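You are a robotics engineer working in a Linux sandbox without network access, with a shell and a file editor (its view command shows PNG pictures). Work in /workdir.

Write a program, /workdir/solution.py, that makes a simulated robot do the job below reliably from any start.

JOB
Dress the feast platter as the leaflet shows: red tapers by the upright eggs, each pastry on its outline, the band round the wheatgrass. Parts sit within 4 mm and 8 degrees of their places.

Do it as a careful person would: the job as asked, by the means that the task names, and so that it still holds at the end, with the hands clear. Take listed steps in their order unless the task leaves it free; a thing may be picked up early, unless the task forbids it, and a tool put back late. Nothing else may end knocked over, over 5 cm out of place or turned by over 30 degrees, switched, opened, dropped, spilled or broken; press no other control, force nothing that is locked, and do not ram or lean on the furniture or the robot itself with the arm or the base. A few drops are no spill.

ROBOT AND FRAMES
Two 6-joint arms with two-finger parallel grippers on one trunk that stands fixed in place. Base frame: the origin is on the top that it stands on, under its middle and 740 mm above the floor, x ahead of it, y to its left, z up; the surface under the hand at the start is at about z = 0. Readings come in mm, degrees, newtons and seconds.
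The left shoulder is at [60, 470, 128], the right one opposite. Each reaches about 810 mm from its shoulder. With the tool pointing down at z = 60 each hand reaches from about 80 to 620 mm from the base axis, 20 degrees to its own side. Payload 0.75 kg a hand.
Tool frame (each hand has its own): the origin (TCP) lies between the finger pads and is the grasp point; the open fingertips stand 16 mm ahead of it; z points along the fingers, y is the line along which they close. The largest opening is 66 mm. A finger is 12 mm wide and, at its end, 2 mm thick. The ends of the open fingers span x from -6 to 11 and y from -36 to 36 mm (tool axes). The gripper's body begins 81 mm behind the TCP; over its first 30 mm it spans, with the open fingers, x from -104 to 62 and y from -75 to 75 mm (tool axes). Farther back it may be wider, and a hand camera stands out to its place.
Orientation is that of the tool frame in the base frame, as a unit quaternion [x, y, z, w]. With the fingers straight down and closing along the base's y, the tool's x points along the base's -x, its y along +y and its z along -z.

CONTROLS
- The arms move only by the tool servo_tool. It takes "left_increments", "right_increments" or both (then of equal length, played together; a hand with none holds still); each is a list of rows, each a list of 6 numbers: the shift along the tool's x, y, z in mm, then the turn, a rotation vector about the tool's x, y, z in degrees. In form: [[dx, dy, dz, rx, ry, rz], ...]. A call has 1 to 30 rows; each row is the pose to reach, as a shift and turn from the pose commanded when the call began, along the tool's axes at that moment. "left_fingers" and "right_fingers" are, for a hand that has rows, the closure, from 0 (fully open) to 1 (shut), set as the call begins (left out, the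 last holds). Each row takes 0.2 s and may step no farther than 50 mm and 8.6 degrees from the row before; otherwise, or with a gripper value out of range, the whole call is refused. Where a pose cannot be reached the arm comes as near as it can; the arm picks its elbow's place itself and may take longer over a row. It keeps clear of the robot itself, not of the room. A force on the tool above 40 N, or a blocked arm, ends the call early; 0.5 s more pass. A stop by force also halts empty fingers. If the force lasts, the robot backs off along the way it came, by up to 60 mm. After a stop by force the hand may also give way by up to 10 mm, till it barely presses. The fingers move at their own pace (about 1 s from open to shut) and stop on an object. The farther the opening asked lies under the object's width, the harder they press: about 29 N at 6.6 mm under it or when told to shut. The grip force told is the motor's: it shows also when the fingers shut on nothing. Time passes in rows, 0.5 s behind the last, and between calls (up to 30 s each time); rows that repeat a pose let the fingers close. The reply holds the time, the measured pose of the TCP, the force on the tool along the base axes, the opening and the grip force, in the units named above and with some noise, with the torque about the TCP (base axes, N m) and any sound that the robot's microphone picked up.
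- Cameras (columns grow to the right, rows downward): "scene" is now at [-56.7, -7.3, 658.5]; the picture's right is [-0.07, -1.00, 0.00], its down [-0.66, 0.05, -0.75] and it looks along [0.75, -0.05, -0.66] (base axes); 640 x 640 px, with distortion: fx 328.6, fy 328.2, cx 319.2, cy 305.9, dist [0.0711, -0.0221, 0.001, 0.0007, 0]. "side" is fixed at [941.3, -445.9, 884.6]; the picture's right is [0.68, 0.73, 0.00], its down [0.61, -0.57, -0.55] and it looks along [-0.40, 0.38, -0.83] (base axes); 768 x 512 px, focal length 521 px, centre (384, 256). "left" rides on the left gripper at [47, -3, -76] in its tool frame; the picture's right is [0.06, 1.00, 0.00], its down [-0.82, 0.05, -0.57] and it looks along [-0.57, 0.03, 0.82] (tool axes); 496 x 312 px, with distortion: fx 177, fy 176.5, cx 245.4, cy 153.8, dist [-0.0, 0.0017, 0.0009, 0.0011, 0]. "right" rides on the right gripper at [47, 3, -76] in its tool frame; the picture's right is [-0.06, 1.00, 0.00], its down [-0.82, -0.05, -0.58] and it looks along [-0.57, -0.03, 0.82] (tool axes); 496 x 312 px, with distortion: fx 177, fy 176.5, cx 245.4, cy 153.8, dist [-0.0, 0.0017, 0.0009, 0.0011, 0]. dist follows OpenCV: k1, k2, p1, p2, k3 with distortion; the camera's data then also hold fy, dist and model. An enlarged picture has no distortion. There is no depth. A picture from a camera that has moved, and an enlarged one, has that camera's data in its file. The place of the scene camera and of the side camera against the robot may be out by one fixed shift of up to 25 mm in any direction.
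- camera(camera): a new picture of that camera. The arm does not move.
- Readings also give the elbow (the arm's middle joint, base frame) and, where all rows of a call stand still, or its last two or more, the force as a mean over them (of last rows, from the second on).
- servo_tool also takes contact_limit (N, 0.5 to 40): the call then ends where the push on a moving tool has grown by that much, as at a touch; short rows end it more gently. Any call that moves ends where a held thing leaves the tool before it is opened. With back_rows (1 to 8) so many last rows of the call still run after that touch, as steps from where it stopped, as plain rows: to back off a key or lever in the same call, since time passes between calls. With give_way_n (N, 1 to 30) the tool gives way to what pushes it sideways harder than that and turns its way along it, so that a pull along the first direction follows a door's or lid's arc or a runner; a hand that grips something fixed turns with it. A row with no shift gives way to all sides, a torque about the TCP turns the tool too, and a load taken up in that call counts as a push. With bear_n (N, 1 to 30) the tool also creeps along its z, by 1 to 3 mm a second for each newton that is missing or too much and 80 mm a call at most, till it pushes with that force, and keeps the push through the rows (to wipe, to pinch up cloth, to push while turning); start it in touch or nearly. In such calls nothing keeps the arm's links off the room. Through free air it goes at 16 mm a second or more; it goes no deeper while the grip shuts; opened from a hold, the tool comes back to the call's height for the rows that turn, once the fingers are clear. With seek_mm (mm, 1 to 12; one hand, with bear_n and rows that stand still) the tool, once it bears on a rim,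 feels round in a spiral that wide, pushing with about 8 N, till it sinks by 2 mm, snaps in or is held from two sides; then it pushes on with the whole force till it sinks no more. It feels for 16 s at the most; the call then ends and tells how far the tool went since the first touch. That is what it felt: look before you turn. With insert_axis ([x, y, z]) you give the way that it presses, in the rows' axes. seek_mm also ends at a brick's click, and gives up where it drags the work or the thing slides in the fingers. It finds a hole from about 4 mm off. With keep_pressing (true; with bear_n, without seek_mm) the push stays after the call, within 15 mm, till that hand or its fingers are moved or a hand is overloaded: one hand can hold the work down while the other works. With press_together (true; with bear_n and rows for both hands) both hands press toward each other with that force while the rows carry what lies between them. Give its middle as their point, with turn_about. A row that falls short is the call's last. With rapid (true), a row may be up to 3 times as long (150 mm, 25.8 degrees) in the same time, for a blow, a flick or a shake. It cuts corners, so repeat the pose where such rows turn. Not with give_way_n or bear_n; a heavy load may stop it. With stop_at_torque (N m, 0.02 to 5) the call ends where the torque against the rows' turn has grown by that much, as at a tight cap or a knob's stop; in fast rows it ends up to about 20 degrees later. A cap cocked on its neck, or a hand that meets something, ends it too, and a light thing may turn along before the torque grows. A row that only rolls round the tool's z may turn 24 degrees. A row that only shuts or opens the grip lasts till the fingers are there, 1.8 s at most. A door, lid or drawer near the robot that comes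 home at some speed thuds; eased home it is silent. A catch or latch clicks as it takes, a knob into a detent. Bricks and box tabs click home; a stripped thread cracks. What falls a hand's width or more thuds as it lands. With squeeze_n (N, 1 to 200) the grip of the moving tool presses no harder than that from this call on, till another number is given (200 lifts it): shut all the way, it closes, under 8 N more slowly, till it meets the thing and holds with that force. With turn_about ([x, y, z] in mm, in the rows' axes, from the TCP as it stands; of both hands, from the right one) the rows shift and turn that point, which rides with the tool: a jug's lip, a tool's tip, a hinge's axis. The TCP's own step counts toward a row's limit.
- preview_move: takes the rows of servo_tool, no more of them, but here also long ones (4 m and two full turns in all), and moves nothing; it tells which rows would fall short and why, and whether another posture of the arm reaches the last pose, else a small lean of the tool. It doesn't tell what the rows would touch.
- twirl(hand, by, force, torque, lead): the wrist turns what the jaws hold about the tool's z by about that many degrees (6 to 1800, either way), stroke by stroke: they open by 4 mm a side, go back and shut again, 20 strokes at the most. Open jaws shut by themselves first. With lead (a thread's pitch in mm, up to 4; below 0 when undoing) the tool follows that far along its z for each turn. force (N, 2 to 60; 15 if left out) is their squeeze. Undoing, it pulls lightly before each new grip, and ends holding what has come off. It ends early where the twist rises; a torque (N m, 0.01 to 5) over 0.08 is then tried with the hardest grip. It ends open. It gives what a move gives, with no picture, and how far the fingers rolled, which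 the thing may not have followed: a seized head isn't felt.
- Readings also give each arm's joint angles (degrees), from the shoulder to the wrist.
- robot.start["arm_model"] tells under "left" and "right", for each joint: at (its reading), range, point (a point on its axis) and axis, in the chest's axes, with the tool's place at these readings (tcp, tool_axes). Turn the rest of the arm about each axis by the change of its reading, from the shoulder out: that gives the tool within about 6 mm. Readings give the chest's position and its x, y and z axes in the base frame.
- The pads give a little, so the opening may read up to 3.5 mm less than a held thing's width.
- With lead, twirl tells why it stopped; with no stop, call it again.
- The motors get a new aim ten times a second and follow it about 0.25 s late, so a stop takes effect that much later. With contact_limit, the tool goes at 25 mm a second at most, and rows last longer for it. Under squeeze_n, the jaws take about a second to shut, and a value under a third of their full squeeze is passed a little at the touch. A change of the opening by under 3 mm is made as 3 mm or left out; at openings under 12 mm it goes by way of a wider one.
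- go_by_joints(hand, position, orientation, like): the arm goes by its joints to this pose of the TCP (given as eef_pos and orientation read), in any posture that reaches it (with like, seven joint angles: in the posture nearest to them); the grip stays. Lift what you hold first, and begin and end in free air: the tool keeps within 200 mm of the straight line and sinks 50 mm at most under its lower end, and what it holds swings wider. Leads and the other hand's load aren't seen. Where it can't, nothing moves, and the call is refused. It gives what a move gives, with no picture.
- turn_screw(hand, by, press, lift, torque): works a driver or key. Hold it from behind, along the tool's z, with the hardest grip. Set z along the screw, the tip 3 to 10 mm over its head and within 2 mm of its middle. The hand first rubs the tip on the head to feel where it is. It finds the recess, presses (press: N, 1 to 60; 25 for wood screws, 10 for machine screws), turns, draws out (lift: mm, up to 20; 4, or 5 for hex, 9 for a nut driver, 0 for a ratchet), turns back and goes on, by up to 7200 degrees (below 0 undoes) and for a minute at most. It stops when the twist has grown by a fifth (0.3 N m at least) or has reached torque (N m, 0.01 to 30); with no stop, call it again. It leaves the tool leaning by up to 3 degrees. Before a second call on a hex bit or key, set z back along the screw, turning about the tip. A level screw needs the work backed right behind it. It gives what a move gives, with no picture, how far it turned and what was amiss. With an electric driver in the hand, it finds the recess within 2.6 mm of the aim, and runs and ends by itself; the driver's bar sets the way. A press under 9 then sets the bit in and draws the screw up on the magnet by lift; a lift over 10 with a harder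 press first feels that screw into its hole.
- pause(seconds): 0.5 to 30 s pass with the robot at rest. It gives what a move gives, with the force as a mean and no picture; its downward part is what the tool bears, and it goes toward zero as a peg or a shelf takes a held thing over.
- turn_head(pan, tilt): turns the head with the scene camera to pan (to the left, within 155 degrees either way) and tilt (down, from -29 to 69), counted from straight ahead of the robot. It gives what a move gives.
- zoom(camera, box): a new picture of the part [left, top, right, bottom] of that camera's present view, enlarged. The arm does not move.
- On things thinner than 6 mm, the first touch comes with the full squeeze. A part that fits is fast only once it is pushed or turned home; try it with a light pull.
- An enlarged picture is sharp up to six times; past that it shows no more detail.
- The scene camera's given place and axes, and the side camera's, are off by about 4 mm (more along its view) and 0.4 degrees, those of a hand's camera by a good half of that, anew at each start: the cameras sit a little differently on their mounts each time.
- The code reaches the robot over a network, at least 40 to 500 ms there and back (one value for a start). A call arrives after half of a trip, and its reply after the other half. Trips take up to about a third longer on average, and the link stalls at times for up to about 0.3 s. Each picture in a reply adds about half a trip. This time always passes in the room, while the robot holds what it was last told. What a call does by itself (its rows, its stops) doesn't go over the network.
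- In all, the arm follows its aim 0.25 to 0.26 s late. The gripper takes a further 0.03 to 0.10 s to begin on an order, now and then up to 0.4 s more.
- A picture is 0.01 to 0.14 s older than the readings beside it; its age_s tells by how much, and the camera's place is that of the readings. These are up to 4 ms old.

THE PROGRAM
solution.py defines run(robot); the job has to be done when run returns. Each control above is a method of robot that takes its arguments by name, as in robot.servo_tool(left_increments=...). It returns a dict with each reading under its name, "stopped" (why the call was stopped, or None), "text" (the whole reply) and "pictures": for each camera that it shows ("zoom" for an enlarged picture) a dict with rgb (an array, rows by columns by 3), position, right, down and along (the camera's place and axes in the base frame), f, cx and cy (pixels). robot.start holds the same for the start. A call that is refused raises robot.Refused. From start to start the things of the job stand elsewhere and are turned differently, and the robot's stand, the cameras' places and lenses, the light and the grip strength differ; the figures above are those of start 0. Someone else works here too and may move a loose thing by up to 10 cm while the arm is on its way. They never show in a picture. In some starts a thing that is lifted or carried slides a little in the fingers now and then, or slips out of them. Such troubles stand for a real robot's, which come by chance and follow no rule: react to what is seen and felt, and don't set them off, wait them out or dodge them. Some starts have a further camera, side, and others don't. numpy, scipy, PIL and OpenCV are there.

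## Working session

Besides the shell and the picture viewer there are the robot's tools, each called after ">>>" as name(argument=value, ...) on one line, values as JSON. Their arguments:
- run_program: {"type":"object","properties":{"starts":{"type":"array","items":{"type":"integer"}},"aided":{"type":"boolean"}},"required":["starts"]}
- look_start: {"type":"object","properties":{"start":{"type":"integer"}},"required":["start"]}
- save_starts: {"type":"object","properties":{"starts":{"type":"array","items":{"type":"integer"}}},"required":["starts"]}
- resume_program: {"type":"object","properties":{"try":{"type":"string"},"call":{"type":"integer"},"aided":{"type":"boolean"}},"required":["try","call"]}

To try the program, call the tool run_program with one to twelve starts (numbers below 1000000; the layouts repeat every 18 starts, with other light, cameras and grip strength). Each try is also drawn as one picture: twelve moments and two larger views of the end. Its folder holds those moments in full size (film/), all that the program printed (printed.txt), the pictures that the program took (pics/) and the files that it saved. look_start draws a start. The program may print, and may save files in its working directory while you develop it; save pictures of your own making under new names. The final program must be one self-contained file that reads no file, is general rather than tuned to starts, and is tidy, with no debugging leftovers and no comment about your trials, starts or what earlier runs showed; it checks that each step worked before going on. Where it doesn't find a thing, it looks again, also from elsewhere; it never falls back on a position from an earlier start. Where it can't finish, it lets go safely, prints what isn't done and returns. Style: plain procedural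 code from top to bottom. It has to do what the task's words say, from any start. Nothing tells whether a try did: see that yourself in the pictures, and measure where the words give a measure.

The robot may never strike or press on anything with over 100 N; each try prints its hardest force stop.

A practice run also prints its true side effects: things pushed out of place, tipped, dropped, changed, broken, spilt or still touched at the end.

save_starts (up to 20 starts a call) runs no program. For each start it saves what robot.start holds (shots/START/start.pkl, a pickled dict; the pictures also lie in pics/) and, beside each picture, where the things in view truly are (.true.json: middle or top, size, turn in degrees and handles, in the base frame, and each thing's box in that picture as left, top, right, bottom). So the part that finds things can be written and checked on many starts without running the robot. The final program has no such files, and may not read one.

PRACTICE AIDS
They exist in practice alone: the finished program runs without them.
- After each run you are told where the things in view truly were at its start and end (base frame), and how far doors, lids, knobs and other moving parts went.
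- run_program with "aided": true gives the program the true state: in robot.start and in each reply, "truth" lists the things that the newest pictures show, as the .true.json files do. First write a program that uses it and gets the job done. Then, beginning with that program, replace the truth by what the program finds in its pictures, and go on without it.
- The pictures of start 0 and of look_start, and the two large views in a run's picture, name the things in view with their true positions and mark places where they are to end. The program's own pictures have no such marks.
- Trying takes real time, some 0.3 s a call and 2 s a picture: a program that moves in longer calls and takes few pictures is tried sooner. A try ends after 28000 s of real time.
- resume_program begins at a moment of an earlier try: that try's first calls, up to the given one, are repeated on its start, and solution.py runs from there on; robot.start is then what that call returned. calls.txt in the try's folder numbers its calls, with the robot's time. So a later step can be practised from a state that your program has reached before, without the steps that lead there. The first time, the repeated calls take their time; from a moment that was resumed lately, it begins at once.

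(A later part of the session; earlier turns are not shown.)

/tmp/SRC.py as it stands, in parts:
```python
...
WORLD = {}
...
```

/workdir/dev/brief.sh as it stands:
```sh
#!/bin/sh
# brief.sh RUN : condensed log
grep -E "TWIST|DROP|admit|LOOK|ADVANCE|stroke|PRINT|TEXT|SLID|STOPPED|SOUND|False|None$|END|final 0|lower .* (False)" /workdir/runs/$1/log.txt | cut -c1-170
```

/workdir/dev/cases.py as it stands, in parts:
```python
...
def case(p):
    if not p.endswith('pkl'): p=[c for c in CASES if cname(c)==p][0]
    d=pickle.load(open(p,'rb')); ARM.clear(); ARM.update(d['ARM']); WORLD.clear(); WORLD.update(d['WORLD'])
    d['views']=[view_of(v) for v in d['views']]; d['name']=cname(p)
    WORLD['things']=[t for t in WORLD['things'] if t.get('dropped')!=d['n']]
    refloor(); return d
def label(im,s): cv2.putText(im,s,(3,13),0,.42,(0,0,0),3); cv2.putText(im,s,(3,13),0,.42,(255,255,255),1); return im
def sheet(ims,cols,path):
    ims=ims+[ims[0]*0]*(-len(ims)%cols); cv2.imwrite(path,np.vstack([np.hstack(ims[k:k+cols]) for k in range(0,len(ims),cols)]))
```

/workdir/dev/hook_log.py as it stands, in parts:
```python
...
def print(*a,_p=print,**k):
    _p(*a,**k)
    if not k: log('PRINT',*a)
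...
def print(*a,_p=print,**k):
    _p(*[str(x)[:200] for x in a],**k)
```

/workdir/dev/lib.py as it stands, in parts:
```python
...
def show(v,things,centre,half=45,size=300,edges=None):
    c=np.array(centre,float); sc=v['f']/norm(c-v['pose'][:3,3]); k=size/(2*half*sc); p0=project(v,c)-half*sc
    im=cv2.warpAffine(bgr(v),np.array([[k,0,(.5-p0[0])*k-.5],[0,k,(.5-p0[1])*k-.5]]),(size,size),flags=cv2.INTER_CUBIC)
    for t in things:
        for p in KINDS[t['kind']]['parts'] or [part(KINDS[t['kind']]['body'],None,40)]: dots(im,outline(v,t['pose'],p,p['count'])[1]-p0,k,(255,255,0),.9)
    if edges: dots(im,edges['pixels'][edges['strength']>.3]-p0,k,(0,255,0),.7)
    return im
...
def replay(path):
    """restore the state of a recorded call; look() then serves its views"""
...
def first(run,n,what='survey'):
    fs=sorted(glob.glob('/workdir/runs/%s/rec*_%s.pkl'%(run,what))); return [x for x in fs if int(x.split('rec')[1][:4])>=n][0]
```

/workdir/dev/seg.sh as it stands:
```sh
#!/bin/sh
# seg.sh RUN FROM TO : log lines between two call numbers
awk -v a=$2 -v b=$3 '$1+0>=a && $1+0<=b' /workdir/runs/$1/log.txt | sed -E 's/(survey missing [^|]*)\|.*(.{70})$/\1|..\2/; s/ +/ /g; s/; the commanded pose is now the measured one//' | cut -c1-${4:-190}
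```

```bash
cd /workdir && ls runs/033_start389 | head -20; cat dev/cases.py; cat dev/lib.py; cat dev/t_hunt.py; sed -n 1,60p src/p3b_fit.py
```

```text
calls.txt
case0117.pkl
case0140.pkl
case0148.pkl
case0157.pkl
case0165.pkl
case0173.pkl
case0201.pkl
case0209.pkl
case0217.pkl
case0225.pkl
case0233.pkl
case0242.pkl
case0250.pkl
case0258.pkl
case0266.pkl
case0274.pkl
case0282.pkl
case0310.pkl
case0318.pkl
exec(open('/workdir/dev/lib.py').read())
CASES=sorted(glob.glob('/workdir/runs/032_*/case*.pkl'))
def cname(p): return p.split('_start')[1].replace('/case','.').replace('.pkl','')
def case(p):
    if not p.endswith('pkl'): p=[c for c in CASES if cname(c)==p][0]
    d=pickle.load(open(p,'rb')); ARM.clear(); ARM.update(d['ARM']); WORLD.clear(); WORLD.update(d['WORLD'])
    d['views']=[view_of(v) for v in d['views']]; d['name']=cname(p)
    WORLD['things']=[t for t in WORLD['things'] if t.get('dropped')!=d['n']]
    refloor(); return d
def label(im,s): cv2.putText(im,s,(3,13),0,.42,(0,0,0),3); cv2.putText(im,s,(3,13),0,.42,(255,255,255),1); return im
def sheet(ims,cols,path):
    ims=ims+[ims[0]*0]*(-len(ims)%cols); cv2.imwrite(path,np.vstack([np.hstack(ims[k:k+cols]) for k in range(0,len(ims),cols)]))
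import sys,pickle,time,glob,json,os; sys.path[:0]=['/workdir/dev','/workdir']
import numpy as np
SRC=''.join(open(f).read() for f in sorted(glob.glob('/workdir/src/p*.py')))
exec(compile(SRC,'SRC','exec'))
open('/tmp/SRC.py','w').write(SRC)
from base import unpack
from mont import mont
np.set_printoptions(precision=1,suppress=True,linewidth=190)
class R: pass
DATA={0:'006_start0',1:'006_start1',**{s:'009_start%d'%s for s in (3,5,6,7,8,9,11,13,15,17)}}
def view_of(v):
    v=dict(v); v['image']=cv2.imdecode(v['png'],1).astype(np.float32)*v['gain']
    if 'arms' not in v: v['arms']=[FINGER_FACES@inv(v['tool']@np.diag([1,k,1,1])@shift(y=33)) for k in (1,-1)] if 'tool' in v else []
    return v
def refloor(views=()):
    for k,v in dict(lost=[],mirages=[],abandoned=[],doubt=0,home=WORLD['platter']).items(): WORLD.setdefault(k,v)
    if WORLD.get('boards'): WORLD.setdefault('edge',min(b[0,3] for b in WORLD['boards'])+230)
    D=shift(z=FLOOR-WORLD['platter'][2,3])
    if D[2,3]==0: return
    WORLD['platter']=D@WORLD['platter']; WORLD['scene']=D@WORLD['scene']
    for h in HANDS: ARM[h]['base']=D@ARM[h]['base']
    for t in WORLD.get('things',[]):
        if on_platter(t['pose']): t['pose']=D@t['pose']
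    for v in list(views)+[t['view'] for t in WORLD.get('things',[]) if 'view' in t]:
        v['pose']=D@v['pose']; v['arms']=[p@inv(D) for p in v['arms']]
        if 'tool' in v: v['tool']=D@v['tool']
def load(s):
    d=pickle.load(open('/workdir/runs/%s/data.pkl'%DATA[s],'rb'))
    for k,st in (('ARM',ARM),('WORLD',WORLD),('LENS',LENS)): st.clear(); st.update(d[k])
    d['scene']=[view_of(v) for v in d['scene']]; d['hand']=[(n,c,view_of(v)) for n,c,v in d['hand']]
    refloor(d['scene']+[x[2] for x in d['hand']])
    return d
def bgr(v,k=1): 
    im=np.uint8(np.clip(np.nan_to_num(v['image'] if isinstance(v,dict) else v),0,255))[...,::-1].copy()
    return im if k==1 else cv2.resize(im,None,fx=k,fy=k,interpolation=cv2.INTER_CUBIC)
def dots(im,px,k=1,col=(0,255,0),r=1):
    for p in np.asarray(px).reshape(-1,2):
        if np.all(np.abs(p)<5000): cv2.circle(im,tuple(np.int32((p*k-.5)*16)),int(r*16),col,-1,cv2.LINE_AA,4)
    return im
def show(v,things,centre,half=45,size=300,edges=None):
    c=np.array(centre,float); sc=v['f']/norm(c-v['pose'][:3,3]); k=size/(2*half*sc); p0=project(v,c)-half*sc
    im=cv2.warpAffine(bgr(v),np.array([[k,0,(.5-p0[0])*k-.5],[0,k,(.5-p0[1])*k-.5]]),(size,size),flags=cv2.INTER_CUBIC)
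    for t in things:
        for p in KINDS[t['kind']]['parts'] or [part(KINDS[t['kind']]['body'],None,40)]: dots(im,outline(v,t['pose'],p,p['count'])[1]-p0,k,(255,255,0),.9)
    if edges: dots(im,edges['pixels'][edges['strength']>.3]-p0,k,(0,255,0),.7)
    return im
def inview(v,c,m=20):
    p=project(v,np.array(c,float)); return np.all(p>m) and np.all(p<np.array(v['image'].shape[1::-1])-m) and apply(inv(v['pose']),c)[2]>30
def log(*a): pass
def furnish(d):
    global look
    keep=look; seq=iter([d['scene'][4],d['scene'][2],d['scene'][3]]*3); look=lambda *a,**k: next(seq)
    WORLD.update(fixed=[],things=[]); find_furniture(None); look=keep
    for h in HANDS: ARM[h]['held']=None
NAME={'wheatgrass pot':'pot','red band':'band','feast egg':'egg','saffron pakhlava':'pakhlava','red taper':'red taper','yellow taper':'yellow taper'}
def replay(path):
    """restore the state of a recorded call; look() then serves its views"""
    global look
    r=pickle.load(open(path,'rb')); d=pickle.loads(r['state'])
    ARM.clear(); ARM.update(d['ARM']); WORLD.clear(); WORLD.update(d['WORLD'])
    for t in WORLD['things']:
        if 'view' in t: t['view']=view_of(t['view'])
    for h in HANDS:
        if ARM[h]['held'] is not None: ARM[h]['held']=WORLD['things'][ARM[h]['held']]
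    r['args']=[WORLD['things'][a[1]] if isinstance(a,tuple) else a for a in d['args']]; r['off']=d['off']
    r['views']=[view_of(v) for v in r['views']]; refloor(r['views'])
    def look(robot,camera,points=None):
        c=[v for v in r['views'] if v['camera']==camera]
        if points is None or len(c)==1: return c[0]
        m=np.mean(points,0); return min(c,key=lambda v:norm(project(v,m)-np.array(v['image'].shape[1::-1])/2))
    return r
def truth_of(r,thing):
    c=[t for t in r['truth'] or [] if NAME.get(t['name'])==thing['kind']]; m=middle_of(thing['kind'],thing['pose'])
    return min(c,key=lambda t:norm(np.array(t['centre'])+r['off']-m)) if c else None
def table_edge(): return WORLD['edge']
def first(run,n,what='survey'):
    fs=sorted(glob.glob('/workdir/runs/%s/rec*_%s.pkl'%(run,what))); return [x for x in fs if int(x.split('rec')[1][:4])>=n][0]
exec(open('/workdir/dev/cases.py').read())
FOUND=pickle.load(open('/tmp/found.pkl','rb')) if os.path.exists('/tmp/found.pkl') else {}
def restore(d):
    s=d['name'].split('.')[0]
    for t in list(WORLD['things']):
        if 'dropped' in t:
            f=FOUND.get('%s.%02d'%(s,t['dropped']))
            if f is None or f['agreement']<.25: forget(t)
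            else: t['pose']=WORLD['platter']@inv(f['platter'])@f['pose'] if on_platter(f['pose'],f['platter']) else f['pose']
if __name__=='__main__':
  ims=[]; NEW={}
  for p in CASES:
    n=cname(p)
    if not any(n==a or n.split('.')[0]==a for a in sys.argv[2:]): continue
    d=case(p); kind=d['kind']; restore(d)
    t0=time.time(); b=best_free_sight(d['views'],kind,d['place']); tr=truth_of(d,b); m=middle_of(kind,b['pose'])
    e=m-tr['centre']-d['off'] if tr else [99]; old=FOUND.get(n)
    print(n,kind[:4],'%.0fs'%(time.time()-t0),'a %.2f'%b['agreement'],'tilt %.0f'%angle_between(b['pose'][:3,2],[0,0,1]),'h %.1f'%height_over_ground(kind,b['pose']),'d %.0f'%norm((m-d['place'])[:2]),'P' if is_perched(kind,b['pose']) else '-','OVL' if overlaps(kind,b['pose'],7) else '',(e,tr['tilt']) if norm(e)<40 else '','old %.2f %.0f'%(old['agreement'],norm(m-middle_of(kind,old['pose']))) if old else '',flush=True)
    NEW[n]=FOUND[n]=dict(pose=b['pose'],agreement=b['agreement'],platter=WORLD['platter'],kind=kind)
    for j in (0,-1): ims.append(label(show(d['views'][j],[b],m,55,200),n+' %.2f'%b['agreement']))
  pickle.dump(NEW,open('/tmp/found_%s.pkl'%sys.argv[1],'wb'))
  sheet(ims,8,'/tmp/%s.png'%sys.argv[1])


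# ---------------------------------------------------------------- fitting outlines

STEP = np.array([0.2, 0.3, 0.3, 0.2, 0, -0.2, -0.3, -0.3, -0.2])


def outline(view, pose, piece, count):
    """Points round a part's outline in the picture, with their pixels and outward normals."""
    points = apply(pose, piece["points"])
    pixels = project(view, points)
    if piece["normals"] is not None:
        ahead = np.cross(piece["facing"], piece["normals"]) @ pose[:3, :3].T
        return points, pixels, unit((project(view, points + 0.2 * ahead) - pixels)[:, ::-1] * [-1, 1])
    order = cv2.convexHull(pixels.astype(np.float32), returnPoints=False)[:, 0]
    order = np.r_[order, order[0]]
    sides = np.diff(pixels[order], axis=0)
    arc = np.r_[0, np.cumsum(norm(sides, axis=1) + 1e-6)]
    along = (np.arange(count) + 0.5) / count * arc[-1]
    k = np.searchsorted(arc, along) - 1
    share = ((along - arc[k]) / (arc[k + 1] - arc[k]))[:, None]
    rim = points[order[k]] * (1 - share) + points[order[k + 1]] * share
    return rim, project(view, rim), unit(sides[k, ::-1] * [1, -1])


def middle_of(kind, pose):
    return apply(pose, KINDS[kind]["middle"])


def sort_of(kind):
    """What a thing is, whichever way up it lies."""
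    return KINDS[kind].get("sort", kind)


def look_alike(kind, other):
    """Whether the other thing makes this one's outline hard to tell, even from behind it."""
    theirs, mine = KINDS[other]["parts"], KINDS[kind]["parts"]
    return kind in LOOSE and (theirs[0]["tint"] is mine[0]["tint"] if theirs else other in ("socket", "ring"))


def blockers(view, kind, pose, others, alike=True):
    """Faces of the bodies that may hide a thing from the camera, with or without those that look like it."""
    eye, found = view["pose"][:3, 3], list(view["arms"])
    ray = middle_of(kind, pose) - eye
    for other in others:
        its_pose, towards = other["pose"], middle_of(other["kind"], other["pose"]) - eye
        scale = min(1, 0.6 * norm(ray) / norm(towards)) if alike and look_alike(kind, other["kind"]) else 1
        nearest = ray * np.clip(scale * towards @ ray / (ray @ ray), 0, 1)
        if norm(scale * towards - nearest) < KINDS[kind]["radius"] + KINDS[other["kind"]]["radius"]:
            its_pose = frame(eye, scale * np.eye(3)) @ frame(-eye) @ its_pose
            wider = [0, 0, 0, scale < 1 and other["kind"] == kind]
            found += [(planes - wider) @ inv(its_pose) for planes in KINDS[other["kind"]]["hulls"]]
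    return found


def behind(eye, points, bodies):
    """Which points lie behind one of the convex bodies, seen from the eye."""
    covered = np.zeros(len(points), bool)
    for planes in bodies:
        start, end = planes[:, :3] @ eye + planes[:, 3], points @ planes[:, :3].T + planes[:, 3]
```

```bash
cd /workdir && cat > /tmp/a.py <<'E'
exec(open('/workdir/dev/cases.py').read())
ims=[]
for n in (117,157,165):
    d=case('runs/033_start389/case%04d.pkl'%n)
    print([ (t['name'],t['centre'],t.get('tilt')) for t in d['truth'] or [] if 'band' in t['name'] or 'pot' in t['name']], d['off'])
    for v in d['views']: ims.append(show(v,[d['found']],[530,0,50],100,300))
sheet(ims,4,'/tmp/a.png')
E
python3 /tmp/a.py
```

```text
[('wheatgrass pot', [530.0, 14.0, 54.0], 0), ('red band', [586.0, -28.0, 23.0], 161)] [-0.9  2.3  0. ]
[('wheatgrass pot', [530.0, 14.0, 54.0], 0), ('red band', [586.0, -28.0, 23.0], 161)] [-0.9  2.3  0. ]
[('wheatgrass pot', [530.0, 14.0, 54.0], 0), ('red band', [586.0, -28.0, 23.0], 161)] [-0.9  2.3  0. ]
```

View /tmp/a.png

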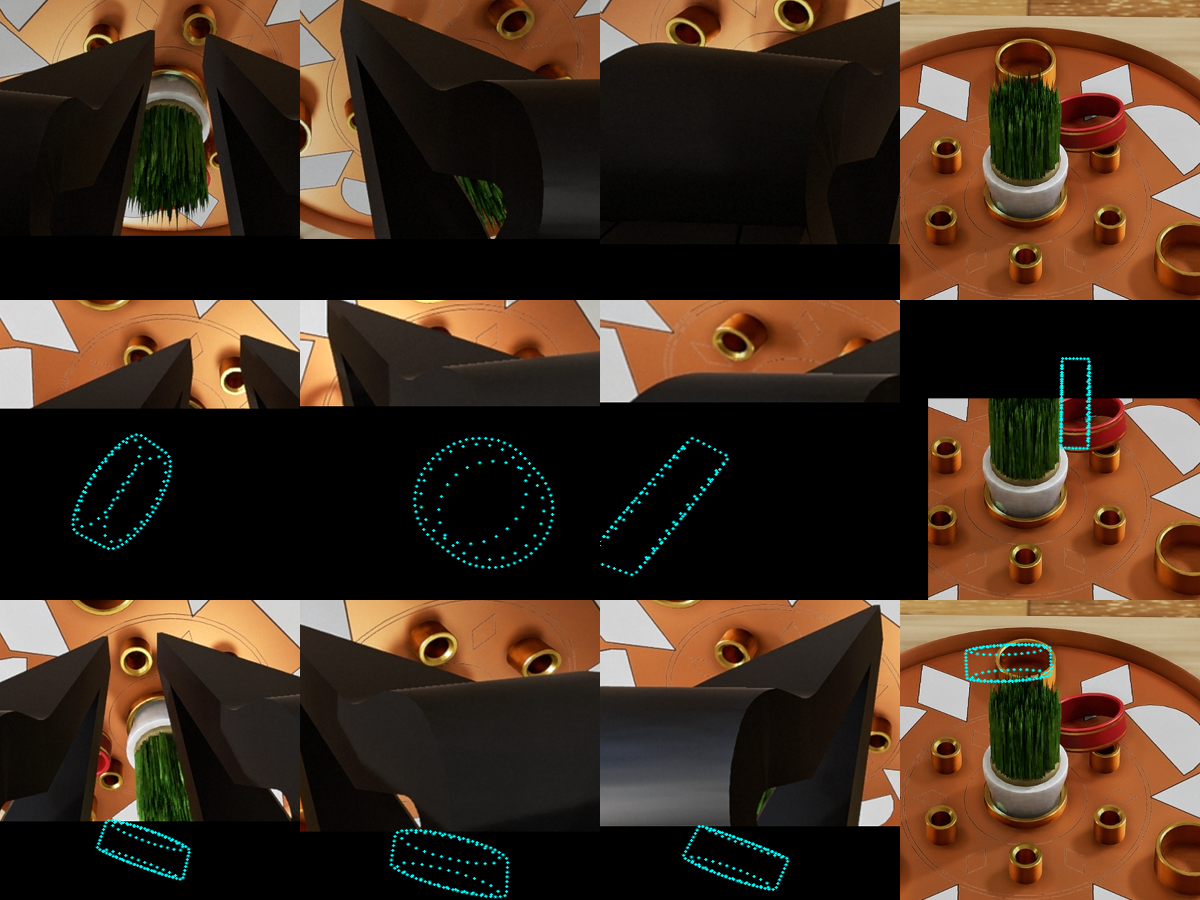

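```bash
cd /workdir && sh dev/brief.sh 033_start395 | grep -v "admit" | cut -c1-135 | sed -E 's/ +/ /g' | head -150
```

```text
 65/ 39 126s ADVANCE ('egg',) doubt 0.0
 90/ 49 165s ADVANCE ('egg',) doubt 0.0
 102/ 51 196s stroke 20 got 15.7 centre [-1.2 0.6] [(91, 0), (219, 0)]
 110/ 56 210s ADVANCE ('egg',) doubt 0.3
 134/ 66 250s ADVANCE ('egg',) doubt 0.0
 143/ 68 279s stroke 43 got 39.3 centre [-1.3 -1.1] [(99, 0), (219, 0)]
 163/ 72 327s stroke 91 got 76.5 centre [10.3 -2.4] [(82, 0), (186, 0)]
 175/ 74 350s stroke 14 got 12.1 centre [-7.5 6.1] [(94, 0), (262, 0)]
 183/ 79 363s ADVANCE ('egg',) doubt 0.3
 211/ 90 407s ADVANCE ('pakhlava',) doubt 0.0
 238/101 449s ADVANCE ('pakhlava',) doubt 0.0
 249/103 487s stroke -80 got -71.0 centre [ 2.4 -4.6] [(170, 0), (282, 0)]
 260/105 514s stroke -9 got -7.5 centre [-2.5 -1.9] [(99, 0), (275, 0)]
 266/109 526s LOOK forget pakhlava [623.7 21.6 5.1]
 270/113 526s ADVANCE ('pakhlava',) doubt 0.3
 285/116 561s DROP pakhlava [515.3 76.5 29.3] row 25 34
 287/116 567s PRINT Trouble: the pakhlava slipped out
 288/116 569s LOOK forget pakhlava [514.7 75.5 34.1]
 297/120 581s LOOK hunt pakhlava [516.2 72.3 43.7]
 305/124 599s LOOK fit [516.1 72. 17.1] a 0.40 w 4 tilt 3 h 0.9 err [ 3.3 -5.2 -1.9] tilt 3/0
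 305/124 599s LOOK result True ('pakhlava', np.False_)
 310/129 599s ADVANCE ('pakhlava',) doubt 1.3
 318/130 644s DROP pakhlava [512.7 77. 19.9] row 3 4
 320/130 648s PRINT Trouble: a move was stopped: the held thing left the tool
 322/130 652s STOPPED stopped in row 6 (left hand): the held thing left the tool; the commanded pose is now the measured one
 322/130 652s PRINT Trouble: the pakhlava slipped out
 322/130 652s LOOK forget pakhlava [511.3 110.8 28.5]
 331/134 664s LOOK hunt pakhlava [511.3 110.6 38.8]
 339/138 683s LOOK fit [517.8 73.7 18.9] a 0.39 w 4 tilt 3 h 2.7 err [ 3. -3.4 -0.1] tilt 3/0
 347/142 721s LOOK fit [517.9 72.1 17.8] a 0.36 w 4 tilt 1 h 2.1 err [ 3.1 -5.1 -1.2] tilt 1/0
 347/142 721s LOOK result False 
 354/149 721s ADVANCE ('pakhlava',) doubt 2.3
 370/155 772s DROP pakhlava [512.7 70. 18.3] row 2 3
 372/155 777s PRINT Trouble: a move was stopped: the held thing left the tool
 377/158 782s held SLID l0.22/0.9 s0.26/0.7 l0.45/1.0 l0.38/1.0 s0.64/0.8 gap 33.6 moved [ 2. -0.6 9.2] [-0.4 -0.9 0.5] err [ 1
 377/158 782s lower 9 False [ 0.6 -1.1 2.5] 1.0 deg
 402/171 806s ADVANCE ('pakhlava',) doubt 3.3
 416/177 835s held SLID l0.33/0.9 s0.20/0.5 l0.60/0.9 l0.57/0.9 s0.47/0.5 gap 33.4 moved [-0.9 -0. 5.2] [ 0.3 0.8 -0.5] err [ 1
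 424/178 844s lower 9 False [ 0.9 -0.4 3.9] 0.6 deg
 436/183 855s lower 1.5 False [-0.3 0.1 -3.1] 0.4 deg
 453/188 871s lower 1.5 False [ 1.6 -0.4 4.6] 0.2 deg
 480/201 896s ADVANCE ('pakhlava',) doubt 3.6
 507/212 940s ADVANCE ('pakhlava',) doubt 0.0
 518/214 976s stroke 55 got 45.3 centre [0.5 2.5] [(84, 7), (196, 0)]
 527/216 996s stroke 65 got 56.2 centre [-1.2 -3.1] [(89, 0), (217, 0)]
 538/218 1016s stroke 9 got 6.5 centre [-1.1 5.3] [(89, 0), (273, 0)]
 546/224 1028s ADVANCE ('pakhlava',) doubt 0.3
 567/227 1067s DROP pakhlava [421.8 8.9 20.7] row 19 24
 569/227 1073s PRINT Trouble: the pakhlava slipped out
 570/227 1074s LOOK forget pakhlava [421.9 8.9 20.7]
 579/231 1088s LOOK hunt pakhlava [423.3 8. 30.8]
 587/235 1108s LOOK fit [424.5 3. 15.6] a 0.39 w 4 tilt 1 h -0.2 err [ 1.7 -4.1 -3.4] tilt 1/0
 587/235 1108s LOOK result True ('pakhlava', np.False_)
 592/240 1108s ADVANCE ('pakhlava',) doubt 1.3
 603/242 1164s stroke -55 got -47.3 centre [ 0.7 -1.4] [(136, 7), (272, 0)]
 614/244 1193s stroke -63 got -54.7 centre [ 1.1 -1.2] [(153, 0), (281, 0)]
 627/246 1222s stroke -8 got -5.2 centre [-2.3 -3.3] [(114, 0), (282, 0)]
 633/250 1234s LOOK forget pakhlava [609.8 26.9 5.3]
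 639/256 1234s ADVANCE ('pakhlava',) doubt 1.6
 679/272 1289s ADVANCE ('pakhlava',) doubt 1.9
 712/288 1337s ADVANCE ('pakhlava',) doubt 2.2
 720/289 1368s PRINT Trouble: a hand missed the platter's rim
 737/297 1394s ADVANCE ('pakhlava',) doubt 3.2
 748/299 1431s stroke 55 got 44.1 centre [2.7 2.3] [(85, 7), (189, 0)]
 759/301 1462s stroke 66 got 53.8 centre [6.1 0.6] [(89, 7), (193, 0)]
 770/303 1490s stroke 12 got 8.6 centre [-4.8 2.6] [(127, 0), (271, 0)]
 780/311 1502s ADVANCE ('pakhlava',) doubt 3.5
 792/313 1536s stroke -60 got -52.2 centre [-4.4 -1. ] [(151, 7), (279, 0)]
 806/315 1572s stroke -68 got -60.9 centre [ 1.3 -0.1] [(163, 0), (283, 0)]
 816/317 1592s stroke -7 got -5.1 centre [-0.5 -3.2] [(102, 0), (278, 0)]
 827/325 1606s ADVANCE ('pakhlava',) doubt 3.8
 859/341 1650s ADVANCE ('pakhlava',) doubt 4.1
 887/357 1690s ADVANCE ('pakhlava',) doubt 4.4
 900/359 1730s stroke -28 got -22.4 centre [-3.1 0.3] [(137, 7), (281, 0)]
 910/361 1754s stroke -44 got -35.7 centre [9.1 5.8] [(138, 0), (234, 0)]
 919/363 1775s stroke -52 got -43.8 centre [-6.9 0.1] [(135, 7), (263, 0)]
 928/365 1794s stroke -8 got -5.2 centre [ 0.2 -3.8] [(91, 7), (235, 0)]
 935/369 1808s LOOK forget pakhlava [618.6 28.1 5.2]
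 935/369 1808s LOOK forget pakhlava [639.6 -92.8 5.2]
 942/376 1808s ADVANCE ('pakhlava',) doubt 4.7
 976/392 1860s ADVANCE ('pakhlava',) doubt 5.0
1006/408 1900s ADVANCE ('pakhlava',) doubt 5.3
1016/410 1937s stroke 55 got 47.8 centre [ 0.4 -0.2] [(86, 0), (222, 0)]
1027/412 1961s stroke 62 got 52.0 centre [4.4 3.7] [(86, 7), (222, 0)]
1037/414 1977s stroke 10 got 7.1 centre [-1.2 -1. ] [(130, 0), (274, 7)]
1043/418 1989s LOOK forget pakhlava [418. -4.4 5.5]
1043/418 1989s LOOK forget pakhlava [513.7 72.3 5.5]
1049/424 1989s ADVANCE ('pakhlava',) doubt 5.6
1083/440 2038s ADVANCE ('pakhlava',) doubt 5.9
1114/456 2080s ADVANCE ('pakhlava',) doubt 6.2
1125/458 2117s stroke -55 got -43.8 centre [-4.2 2.7] [(136, 14), (264, 0)]
1136/460 2147s stroke -66 got -57.0 centre [ 2.1 -5. ] [(173, 0), (285, 0)]
1146/462 2170s stroke -9 got -6.0 centre [-5.9 0.5] [(156, 0), (284, 0)]
1152/466 2182s LOOK forget pakhlava [615.3 29.1 5. ]
1152/466 2182s LOOK forget pakhlava [636.1 -92.4 5.1]
1159/473 2182s ADVANCE ('pakhlava',) doubt 6.5
1191/489 2232s ADVANCE ('pakhlava',) doubt 6.8
1221/505 2272s ADVANCE ('pakhlava',) doubt 7.1
1229/506 2305s STOPPED stopped in row 11 (left hand): the held thing left the tool; the commanded pose is now the measured one
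1236/509 2311s PRINT Trouble: turning the platter was stopped: stopped in row 11 (left hand): the held thing left the tool; the command
1247/512 2335s ADVANCE ('shekerbura',) doubt 0.0
1258/513 2354s PRINT Trouble: the left hand did not get to its place
1271/521 2368s ADVANCE ('shekerbura',) doubt 1.0
1308/537 2415s ADVANCE ('shekerbura',) doubt 1.3
1320/539 2452s stroke 55 got 43.8 centre [ 1.9 10.8] [(93, 0), (189, 0)]
1331/541 2479s stroke 66 got 58.5 centre [-1.2 2.2] [(89, 0), (209, 0)]
1342/543 2514s stroke 8 got 6.8 centre [-2.6 0.5] [(91, 0), (227, 0)]
1349/547 2528s LOOK forget pakhlava [478.9 60. 5.7]
1355/553 2528s ADVANCE ('shekerbura',) doubt 1.6
1364/555 2562s stroke -65 got -53.7 centre [ 4.3 -1.1] [(154, 0), (274, 0)]
1375/557 2602s stroke -76 got -66.2 centre [-2.2 2. ] [(164, 0), (276, 0)]
1387/559 2630s stroke -10 got -6.8 centre [-2.5 -5.1] [(114, 0), (282, 0)]
1394/563 2644s LOOK forget pakhlava [ 612.6 -101. 5.5]
1401/570 2644s ADVANCE ('shekerbura',) doubt 1.9
1433/586 2693s ADVANCE ('shekerbura',) doubt 2.2
1467/603 2738s ADVANCE ('shekerbura',) doubt 2.5
1477/605 2775s stroke 57 got 46.9 centre [3. 1.3] [(92, 0), (188, 0)]
1486/607 2797s stroke 41 got 33.4 centre [-1.1 1.1] [(98, 0), (194, 0)]
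1495/608 2828s STOPPED stopped in row 11 (left hand): the held thing left the tool; the commanded pose is now the measured one
1502/611 2833s stroke 45 got 18.3 centre [ 6.5 -15. ] [(84, 14), (188, 0)]
1516/613 2872s stroke 71 got 56.9 centre [ 0.5 14.4] [(86, 7), (182, 0)]
1527/615 2904s stroke 15 got 11.3 centre [-4. 5.2] [(103, 0), (263, 0)]
1534/619 2920s LOOK forget pakhlava [443.3 -13.8 5.4]
1542/627 2920s ADVANCE ('shekerbura',) doubt 2.8
1560/630 2954s held SLID l0.33/0.9 s0.08/0.4 l0.39/0.9 l0.34/0.9 s0.42/0.5 gap 34.0 moved [-0.8 1.2 -1. ] [-1.6 -3.9 1. ] err [ 0
1561/630 2959s STOPPED stopped in row 9 (left hand): the held thing left the tool; the commanded pose is now the measured one
1561/630 2959s PRINT Trouble: the pakhlava slipped out
1562/630 2961s LOOK forget pakhlava [478.5 82.7 39.5]
1571/634 2973s LOOK hunt pakhlava [478. 82. 49.7]
1579/638 2991s LOOK fit [478. 12.5 24.4] a 0.48 w 4 tilt 38 h 0.6 err [ 4.2 -4.6 -1.6] tilt 38/38
1587/642 3033s LOOK fit [477.7 13.4 24.8] a 0.48 w 4 tilt 38 h 0.8 err [ 3.9 -3.8 -1.2] tilt 38/38
1587/642 3033s LOOK result True ('pakhlava', np.True_)
1588/643 3033s LOOK forget pakhlava [483.9 14.5 16.7]
1602/657 3033s LOOK hunt pakhlava [477.7 13.4 24.8]
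1610/661 3099s LOOK fit [477.6 12.9 25.4] a 0.45 w 4 tilt 38 h 1.4 err [ 3.8 -4.2 -0.6] tilt 38/38
1610/661 3099s LOOK result True ('pakhlava', np.True_)
1610/661 3099s ADVANCE ('shekerbura',) doubt 3.8
1613/662 3132s LOOK forget pakhlava [483.8 14.1 17.4]
1613/662 3132s PRINT Trouble: the pakhlava is not as it seemed
1636/680 3145s LOOK hunt pakhlava [477.6 12.9 25.4]
1644/684 3190s LOOK fit [477.6 13.4 25.4] a 0.48 w 4 tilt 39 h 1.0 err [ 3.8 -3.7 -0.6] tilt 39/38
1644/684 3190s LOOK result True ('pakhlava', np.True_)
1644/684 3190s ADVANCE ('shekerbura',) doubt 4.8
1659/687 3242s DROP shekerbura [599.3 188.8 37.7] row 13 43
1661/687 3248s PRINT Trouble: the shekerbura slipped out
1662/687 3249s LOOK forget shekerbura [599.4 188.1 38.5]
1671/691 3262s LOOK hunt shekerbura [601. 188.4 49.5]
1679/695 3279s LOOK fit [605.1 182. 24.7] a 0.36 w 4 tilt 3 h 2.6 
1687/699 3317s LOOK fit [605.3 180.3 20.8] a 0.44 w 4 tilt 3 h -1.4 
1687/699 3317s LOOK result True ('shekerbura', np.False_)
```

```bash
cd /workdir && sh dev/seg.sh 033_start395 0 66 | grep -v "settle\|route" | head -40; sh dev/seg.sh 033_start395 211 272 | grep -v "settle\|route\|fingers"
```

```text
 0/ 0 0s LAYOUT 17 (0, 1, 2) {'hlava': 4, 'rbura': 3}
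 7/ 3 11s platter [527.8 -49.9] off [ 2.8 -6.9 0. ]
 15/ 11 11s survey missing {} | 
 36/ 21 74s calibrated left [ 0.7 0.3 0.3 -1.3 2.9 -0. ]
 41/ 26 74s survey missing {} | 
 62/ 36 126s calibrated right [ 0.3 -0.3 0.2 -1.8 -2.2 -0.7]
 65/ 39 126s survey missing {} | 
 65/ 39 126s ADVANCE ('egg',) doubt 0.0
 65/ 39 126s plan egg [ 669.4 -275.3 0. ] lean 25 25 open 61 61 final 1 [ 594.1 -152.2 7. ]
 211/ 90 407s survey missing {} | egg 0.4/2 egg 0.1/0 egg 0.4/0
 211/ 90 407s ADVANCE ('pakhlava',) doubt 0.0
 211/ 90 407s plan pakhlava [501.6 198.3 10.2] lean 0 0 open 53.2 53.2 final 1 [473.7 62.8 5. ]
 213/ 91 415s inspect change [-0.4 -0.1 0.3 0.9 -0.7 -0.2] err [ 1.2 -0.1 -3.3] tilt 1/0
 213/ 91 415s plan pakhlava [501.2 198.2 10.5] lean 1 0 open 53.2 53.2 final 1 [473.7 62.8 5. ]
 224/ 93 429s held l0.76/1.0 s0.68/0.8 gap 33.4 moved [-0.3 -0.1 0.7] [-0.2 -0.7 -0.4] err [ 1.9 -0.2 -3.6] tilt 2/0
 224/ 93 429s plan pakhlava [502. 199.2 31.2] lean 1 1 open None 47.2 final 1 [473.7 62.8 5. ]
 228/ 96 434s held l0.58/0.9 s0.27/0.4 l0.58/0.9 l0.58/0.9 s0.34/0.3 gap 33.4 moved [-0.1 0.1 -0.1] [-0.2 -0.3 0. ] err [ 1.2 -0.6 -3.9] tilt 0/2
 230/ 97 437s held l0.54/1.0 l0.55/1.0 l0.54/1.0 gap 33.4 moved [-0. 0. -0.] [-0. 0. 0.] err [ 1.4 0.2 -3.5] tilt 0/2
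 230/ 97 437s lower 9 True [ 0.6 -0.4 1.2] 0.4 deg
 232/ 98 438s held l0.55/1.0 l0.57/1.0 l0.56/1.0 gap 33.4 moved [0. 0. 0.] [-0. -0. 0.] err [ 1.3 -0.7 -3.9] tilt 0/2
 232/ 98 438s lower 1.5 True [ 0.5 -0.3 1.3] 0.3 deg
 238/101 449s survey missing {} | egg 0.4/2 egg 0.1/0 egg 0.4/0 pak 0.5/0
 238/101 449s ADVANCE ('pakhlava',) doubt 0.0
 249/103 487s platter moved [-0.3 -0.4 7. ]
 249/103 487s stroke -80 got -71.0 centre [ 2.4 -4.6] [(170, 0), (282, 0)]
 260/105 514s platter moved [ 0.8 -0.8 0.5]
 260/105 514s stroke -9 got -7.5 centre [-2.5 -1.9] [(99, 0), (275, 0)]
 266/109 526s LOOK forget pakhlava [623.7 21.6 5.1]
 270/113 526s admit pakhlava [610.3 40.9 5.3] yaw 44 tilt 1 a 0.60
 270/113 526s survey missing {} | egg 0.4/2 egg 0.1/0 egg 0.4/0 pak 23.4/6
 270/113 526s ADVANCE ('pakhlava',) doubt 0.3
 270/113 526s plan pakhlava [610.3 40.9 5.3] lean 41 40 open 53.2 53.2 final 1 [510.8 67.8 5. ]
```

```bash
cd /workdir && cat src/p2_see.py src/p5_calib.py
```

```text
# ---------------------------------------------------------------- pictures

def given_pose(picture):
    axes = np.array([picture["right"], picture["down"], picture["along"]], float).T
    return frame(picture["position"], Rotation.from_matrix(axes).as_matrix())


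def camera_pose(camera):
    return WORLD["scene"] if camera == "scene" else tool(camera) @ ARM[camera]["mount"]


def project(view, points):
    local = apply(inv(view["pose"]), points)
    return local[..., :2] / np.maximum(local[..., 2:], 1) * view["f"] + view["centre"]


def rays(view, pixels):
    local = (np.asarray(pixels, float) - view["centre"]) / view["f"]
    return unit(np.concatenate([local, np.ones(local.shape[:-1] + (1,))], -1) @ view["pose"][:3, :3].T)


def at_height(view, pixels, height):
    """The points at that height which the pixels show."""
    ray, eye = rays(view, pixels), view["pose"][:3, 3]
    return eye + ray * (height - eye[2]) / np.minimum(ray[..., 2:], -1e-3)


def sample(image, pixels):
    """Interpolated values at the pixels, not-a-number outside the picture."""
    flat = pixels.reshape(-1, 2).astype(np.float32) - 0.5
    grid = np.pad(flat, ((0, 1000 - len(flat) % 1000), (0, 0))).reshape(-1, 1000, 2)
    values = cv2.remap(image, grid[..., 0], grid[..., 1], cv2.INTER_LINEAR, borderValue=(np.nan,) * 4)
    return values.reshape((-1,) + image.shape[2:])[:len(flat)].reshape(pixels.shape[:-1] + image.shape[2:])


def look(robot, camera, points=None):
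    """An enlarged picture that takes in the given points, or the whole view."""
    lens = LENS[camera]
    size = np.array(lens["rgb"].shape[1::-1], float)
    middle, share = size / 2, 1.0
    if points is not None:
        local = apply(inv(camera_pose(camera)), points)
        flat = np.clip(local[:, :2] / np.maximum(local[:, 2:], 10), -1.6, 1.6)
        k1, k2 = np.asarray(lens.get("dist", (0, 0)))[:2]
        square = np.sum(flat ** 2, 1, keepdims=True)
        pixels = np.clip(flat * (1 + k1 * square + k2 * square ** 2) * lens["f"] + [lens["cx"], lens["cy"]], 0, size)
        share = np.clip(np.max(np.ptp(pixels, axis=0) / size), 1 / 6, 1)
        middle = np.clip((pixels.min(0) + pixels.max(0)) / 2, share * size / 2, size - share * size / 2)
    window = np.r_[middle - share * size / 2, middle + share * size / 2].round().astype(int).tolist()
    return as_view(camera, robot.zoom(camera=camera, box=window)["pictures"]["zoom"])


def as_view(camera, picture):
    view = dict(camera=camera, image=picture["rgb"].astype(np.float32) * LENS[camera]["gain"], f=picture["f"],
                centre=np.array([picture["cx"], picture["cy"]]), pose=WORLD["scene"], arms=arm_bodies(camera))
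    if camera != "scene":
        view["q"] = link_angles(camera, given_pose(picture) @ inv(ARM[camera]["given_mount"]))
        view["tool"] = tool_at(camera, view["q"])
        view["pose"] = view["tool"] @ ARM[camera]["mount"]
    return view


def around(centre, radius, low=0.0, high=0.0):
    """Points that span an upright cylinder, to aim a picture at."""
    return np.vstack([circle(radius, low, 12), circle(radius, high, 12)]) + [centre[0], centre[1], 0]


def top_view(view, centre, half, height, scale):
    """The picture laid flat at a height: columns run along x, rows along y."""
    ticks = np.arange(-half, half + scale / 2, scale)
    x, y = np.meshgrid(centre[0] + ticks, centre[1] + ticks)
    return sample(view["image"], project(view, np.stack([x, y, np.full(x.shape, height)], -1)))


def edge_points(corners, spacing):
    """Points along a closed anticlockwise outline, and its outward normals there."""
    points, normals = [], []
    for a, b in zip(corners, np.roll(corners, -1, 0)):
        count = max(1, int(norm(b - a) / spacing))
        points += [a + (b - a) * (k + 0.5) / count for k in range(count)]
        normals += [unit(np.r_[b[1] - a[1], a[0] - b[0], np.zeros(len(a) - 2)])] * count
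    return np.array(points), np.array(normals)


def peak_offset(score, offsets):
    """Where each row of scores peaks, between the samples, and how high."""
    k = np.argmax(score[:, 1:-1], 1) + 1
    before, top, after = (score[np.arange(len(k)), k + n] for n in (-1, 0, 1))
    nudge = np.clip(0.5 * (before - after) / np.minimum(before - 2 * top + after, -1e-6), -1, 1)
    return offsets[k] + nudge * (offsets[1] - offsets[0]), top, k


# ---------------------------------------------------------------- the platter

FLOOR = 5.0
DIAMOND_MARK = np.array([[86.2, 0, 0], [122, -21.8, 0], [157.8, 0, 0], [122, 21.8, 0]])
MOON_MARK = np.array([[105.6 + 39 * np.cos(a), 37.3 * np.sin(a), 0] for a in np.radians(np.arange(-90, 91, 7.5))])
MARKS = ([apply(turn("z", a), DIAMOND_MARK) for a in range(30, 360, 60)]
         + [apply(turn("z", a), MOON_MARK) for a in range(0, 360, 120)])
MARK_POINTS, MARK_NORMALS = (np.vstack(part) for part in zip(*[edge_points(mark, 2.5) for mark in MARKS]))


def warmth(colours):
    """Nought on white and grey, high on copper."""
    return (colours[..., 0] - colours[..., 2]) / (colours[..., 0] + colours[..., 2] + 10)


def mark_edges(view, platter, reach):
    """Find the white outlines' edges near where they are expected."""
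    points, normals = apply(platter, MARK_POINTS), MARK_NORMALS @ platter[:3, :3].T
    pixels = project(view, points)
    along = unit(project(view, points + np.cross([0, 0, 0.5], normals)) - pixels)
    across = along[:, ::-1] * [1, -1]
    across *= np.sign(np.sum(across * (project(view, points + 0.5 * normals) - pixels), 1))[:, None]
    offsets = np.arange(-reach - 3, reach + 3.01, 0.5)
    colours = np.nan_to_num(sample(view["image"], pixels[:, None] + across[:, None] * offsets[:, None]))
    warm, lit = warmth(colours), colours[..., 0] > 45
    step = warm[:, 12:] - warm[:, :-12]
    fitting = (warm[:, :-12] < 0.2) & (step > 0.09) & lit[:, :-12] & lit[:, 12:]
    drop = colours[:, 5:-7, 2] - colours[:, 7:-5, 2]
    found, strength, k = peak_offset(drop * cv2.dilate(np.uint8(fitting), np.ones((1, 3))), offsets[6:-6])
    good = (strength > 12) & fitting[np.arange(len(k)), k]
    glare = colours[np.arange(len(k)), k + 12, 2] / (colours[np.arange(len(k)), k, 2] + 1)
    return good, pixels + across * found[:, None], across, np.clip(glare, 0, 1.2)


def fit_marks(view, platter, spread, reaches):
    """Adjust the platter's pose to one picture; returns it, its information and the edges that agree."""
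    start, bias = platter, np.zeros(3)
    prior = np.diag(1 / np.r_[spread, 0.3, 0.3, 1.0] ** 2)
    for reach in reaches:
        good, found, across, glare = mark_edges(view, platter, reach)
        if good.sum() < 12:
            return start, prior[:6, :6], 0
        for _ in range(3):
            def misfit(change):
                wider, blur, shine = bias + change[6:]
                pixels = project(view, apply(platter @ from_row(change[:6]), MARK_POINTS + wider * MARK_NORMALS))
                return (np.sum((pixels - found) * across, 1) + blur + shine * glare)[good]
            error, slope = jacobian(misfit, 9)
            weight = 1 / (0.3 * (1 + (4 * error / reach) ** 2)) ** 2
            information = slope.T @ (slope * weight[:, None]) + prior
            gone = np.r_[to_row(inv(start) @ platter), bias]
            change = -np.linalg.solve(information, slope.T @ (weight * error) + prior @ gone)
            platter, bias = platter @ from_row(change[:6]), bias + change[6:]
    return platter, inv(inv(information)[:6, :6]), int(np.sum(np.abs(error) < 0.8))


def search_platter(view, centre, half, yaws):
    """The platter's rough pose, by matching its pattern over a wide area."""
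    image = np.nan_to_num(top_view(view, centre, half + 180, FLOOR, 3))
    lit, warm = np.float32(image[..., 0] > 45), np.clip(warmth(image), 0.03, 0.55)
    weight = cv2.GaussianBlur(lit, (0, 0), 9) + 1e-3
    flat = lit * (cv2.GaussianBlur(warm * lit, (0, 0), 9) / weight - warm)
    flat /= np.sqrt(cv2.GaussianBlur(flat ** 2, (0, 0), 9) / weight) + 0.05
    best = (-np.inf, None)
    for yaw in yaws:
        pattern = np.zeros((121, 121), np.float32)
        cv2.circle(pattern, (60, 60), 59, 0.4, -1)
        cv2.circle(pattern, (60, 60), 55, -0.4, -1)
        for mark in MARKS:
            cv2.fillPoly(pattern, [np.int32((apply(turn("z", yaw), mark)[:, :2] / 3 + 60) * 16)], 1.0, shift=4)
        _, score, _, at = cv2.minMaxLoc(cv2.matchTemplate(flat, pattern, cv2.TM_CCORR))
        if score > best[0]:
            best = (score, shift(*(np.asarray(centre[:2]) - half + 3 * np.array(at)), FLOOR) @ turn("z", yaw))
    return best[1]


def best_fit(view, guesses):
    return max((fit_marks(view, guess, [20, 20, 20, 5, 5, 5], (16, 12, 8, 6, 4, 3, 2)) for guess in guesses),
               key=lambda fit: fit[2])


def balance(view, guesses):
    """Set the colour gains of this picture and of its camera so that the outlines come out an even white."""
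    casts = np.float32([[1, 1, 1], [0.9, 1, 1.25], [0.85, 1.05, 1.5], [1.1, 1, 0.85]])
    (platter, _, count), cast = max(((best_fit(dict(view, image=view["image"] * cast), guesses), cast)
                                     for cast in casts), key=lambda trial: trial[0][2])
    if count >= 120:
        colours = sample(view["image"], project(view, apply(platter, MARK_POINTS - 5 * MARK_NORMALS)))
        gain = np.float32(200 / np.median(colours[(warmth(colours * cast) < 0.25) & (colours[:, 0] > 60)], 0))
        view["image"], LENS[view["camera"]]["gain"] = view["image"] * gain, LENS[view["camera"]]["gain"] * gain


def level_world(robot):
    """Find the platter and correct the scene camera's pose so that the platter lies level on the table."""
    centre = np.array([510.0, 0])
    for half in (180, 300):
        view = look(robot, "scene", around(centre, half + 150))
        platter = search_platter(view, centre, half, range(-60, 60, 3))
        view = look(robot, "scene", around(platter[:3, 3], 185))
        balance(view, [platter])
        platter, _, count = fit_marks(view, platter, [10, 10, 20, 1, 1, 3], (16, 10, 6, 3))
        if count > 150:
            break
    else:
        raise Trouble("the platter was not found")
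    view = look(robot, "scene", around(platter[:3, 3], 170))
    platter = fit_marks(view, platter, [10, 10, 20, 1, 1, 3], (4, 2, 2))[0]
    level = shift(*platter[:2, 3], FLOOR) @ turn("z", heading(platter[:3, 0]))
    WORLD.update(scene=level @ inv(platter) @ WORLD["scene"], platter=level)


# ---------------------------------------------------------------- calibrating the arms

PARK = {hand: pointing_down([260, -520 * SIDE[hand], 260]) for hand in HANDS}
VIEWPOINTS = np.array([[-14, 28, 48, -29, 95, -64], [-7, -4, 110, 9, 34, -118], [-8, 22, 84, -39, 30, -70],
                       [-18, 39, 51, 38, 101, -30], [-35, 2, 114, 60, 53, -11], [-6, 22, 72, 10, 98, 16],
                       [-2, 22, 85, 46, 33, 74], [-13, 49, 36, 48, 80, 134], [-43, 11, 89, 41, 72, 156]], float)
ARM_DOUBT = np.r_[[3] * 6, 15, 15, 3, 0.6, 0.6, 0.6, 1.5, 1.5, 5, 0.25, 0.25, 0.25]


def take_stock(robot):
    for store in (ARM, LENS, WORLD):
        store.clear()
    for camera in ("scene",) + HANDS:
        LENS[camera] = dict(robot.start["pictures"][camera], gain=np.ones(3, np.float32))
    WORLD.update(scene=given_pose(LENS["scene"]), platter=shift(510, 0, FLOOR), things=[], boards=[], fixed=[],
                 mirages=[], lost=[], abandoned=[], doubt=0, step=(), finished=False)
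    for hand in HANDS:
        ARM[hand] = dict(sent=reading_pose(robot.start, hand), held=None, lag=np.c_[np.zeros(6), -SAG, FRICTION],
                         lag_spread=np.tile(np.diag([0.1, 0.2, 0.1]) ** 2, (6, 1, 1)),
                         given_mount=inv(reading_pose(robot.start, hand)) @ given_pose(LENS[hand]))
        set_errors(hand, np.zeros(18))
    note(robot.start)


def set_errors(hand, errors):
    ARM[hand].update(offsets=errors[:6], mount=ARM[hand]["given_mount"] @ from_row(errors[12:]),
                     base=frame(SHOULDER[hand]) @ from_row(errors[6:12]) @ frame(-SHOULDER[hand]))


def fit_arm(hand, sightings):
    """Fit joint offsets, base and camera mount to the platter poses seen; returns each sighting's misfit."""
    errors, trust = np.zeros(18), np.ones(len(sightings))

    def misfit(change):
        set_errors(hand, errors + change)
        return np.concatenate([root @ to_row(inv(seen) @ inv(tool_at(hand, q) @ ARM[hand]["mount"]) @ WORLD["platter"])
                               for q, seen, root in sightings])

    for turn_of_fit in range(7):
        error, slope = jacobian(misfit, 18)
        sizes = norm(error.reshape(-1, 6), axis=1)
        if turn_of_fit > 2:
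            trust = 1 / (1 + (sizes / 4) ** 2)
        weight = np.repeat(trust, 6)
        errors = errors - np.linalg.solve(slope.T @ (slope * weight[:, None]) + np.diag(ARM_DOUBT ** -2.0),
                                          slope.T @ (weight * error) + errors / ARM_DOUBT ** 2)
    set_errors(hand, errors)
    return sizes


def sight_platter(robot, hand, first):
    """The platter's pose in the hand camera, or nothing where too little of it shows."""
    platter = WORLD["platter"]
    view = look(robot, hand, around(platter[:3, 3], 220 if first else 175))
    yaw = heading(platter[:3, 0])
    guesses = [platter, search_platter(view, platter[:3, 3], 75, yaw + np.arange(-12, 13, 2))]
    if first:
        balance(view, guesses)
    seen, information, count = best_fit(view, guesses)
    if count < 120:
        return []
    spread = 9 * inv(information) + np.diag([0.15] * 3 + [0.04] * 3) ** 2
    return [(view["q"], inv(view["pose"]) @ seen, np.linalg.cholesky(inv(spread)).T)]


def calibrate(robot, hand):
    """Look at the platter from many postures to learn where this hand truly is."""
    for _ in range(3):
        sightings, before = [], WORLD["platter"]
        facing = SIDE[hand] * heading(before[:3, 3] - SHOULDER[hand])
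        for viewpoint in VIEWPOINTS:
            q = viewpoint + [min(facing, 52), 0, 0, 0, 0, 0] - ARM[hand]["offsets"]
            if travel(robot, hand, tool_at(hand, q), must=False):
                sightings += sight_platter(robot, hand, not sightings)
            if sightings:
                sizes = fit_arm(hand, sightings)
        travel(robot, hand, PARK[hand])
        find_platter(robot)
        if sightings and np.sum(sizes < 10) >= 5 and norm(to_row(inv(before) @ WORLD["platter"])) < 1.5:
            return
    raise Trouble(f"the {hand} arm could not be calibrated")
```

```bash
cd /workdir && cat > /tmp/a.py <<'E'
exec(open('/workdir/dev/cases.py').read())
ims=[]
for n in (238,266,546,633):
    r=replay(first('033_start395',n))
    v=r['views'][0]
    ims.append(label(show(v,[],WORLD['platter'][:3,3],200,600),str(n)))
sheet(ims,2,'/tmp/a.png')
E
python3 /tmp/a.py
```

```text
(no output)
```

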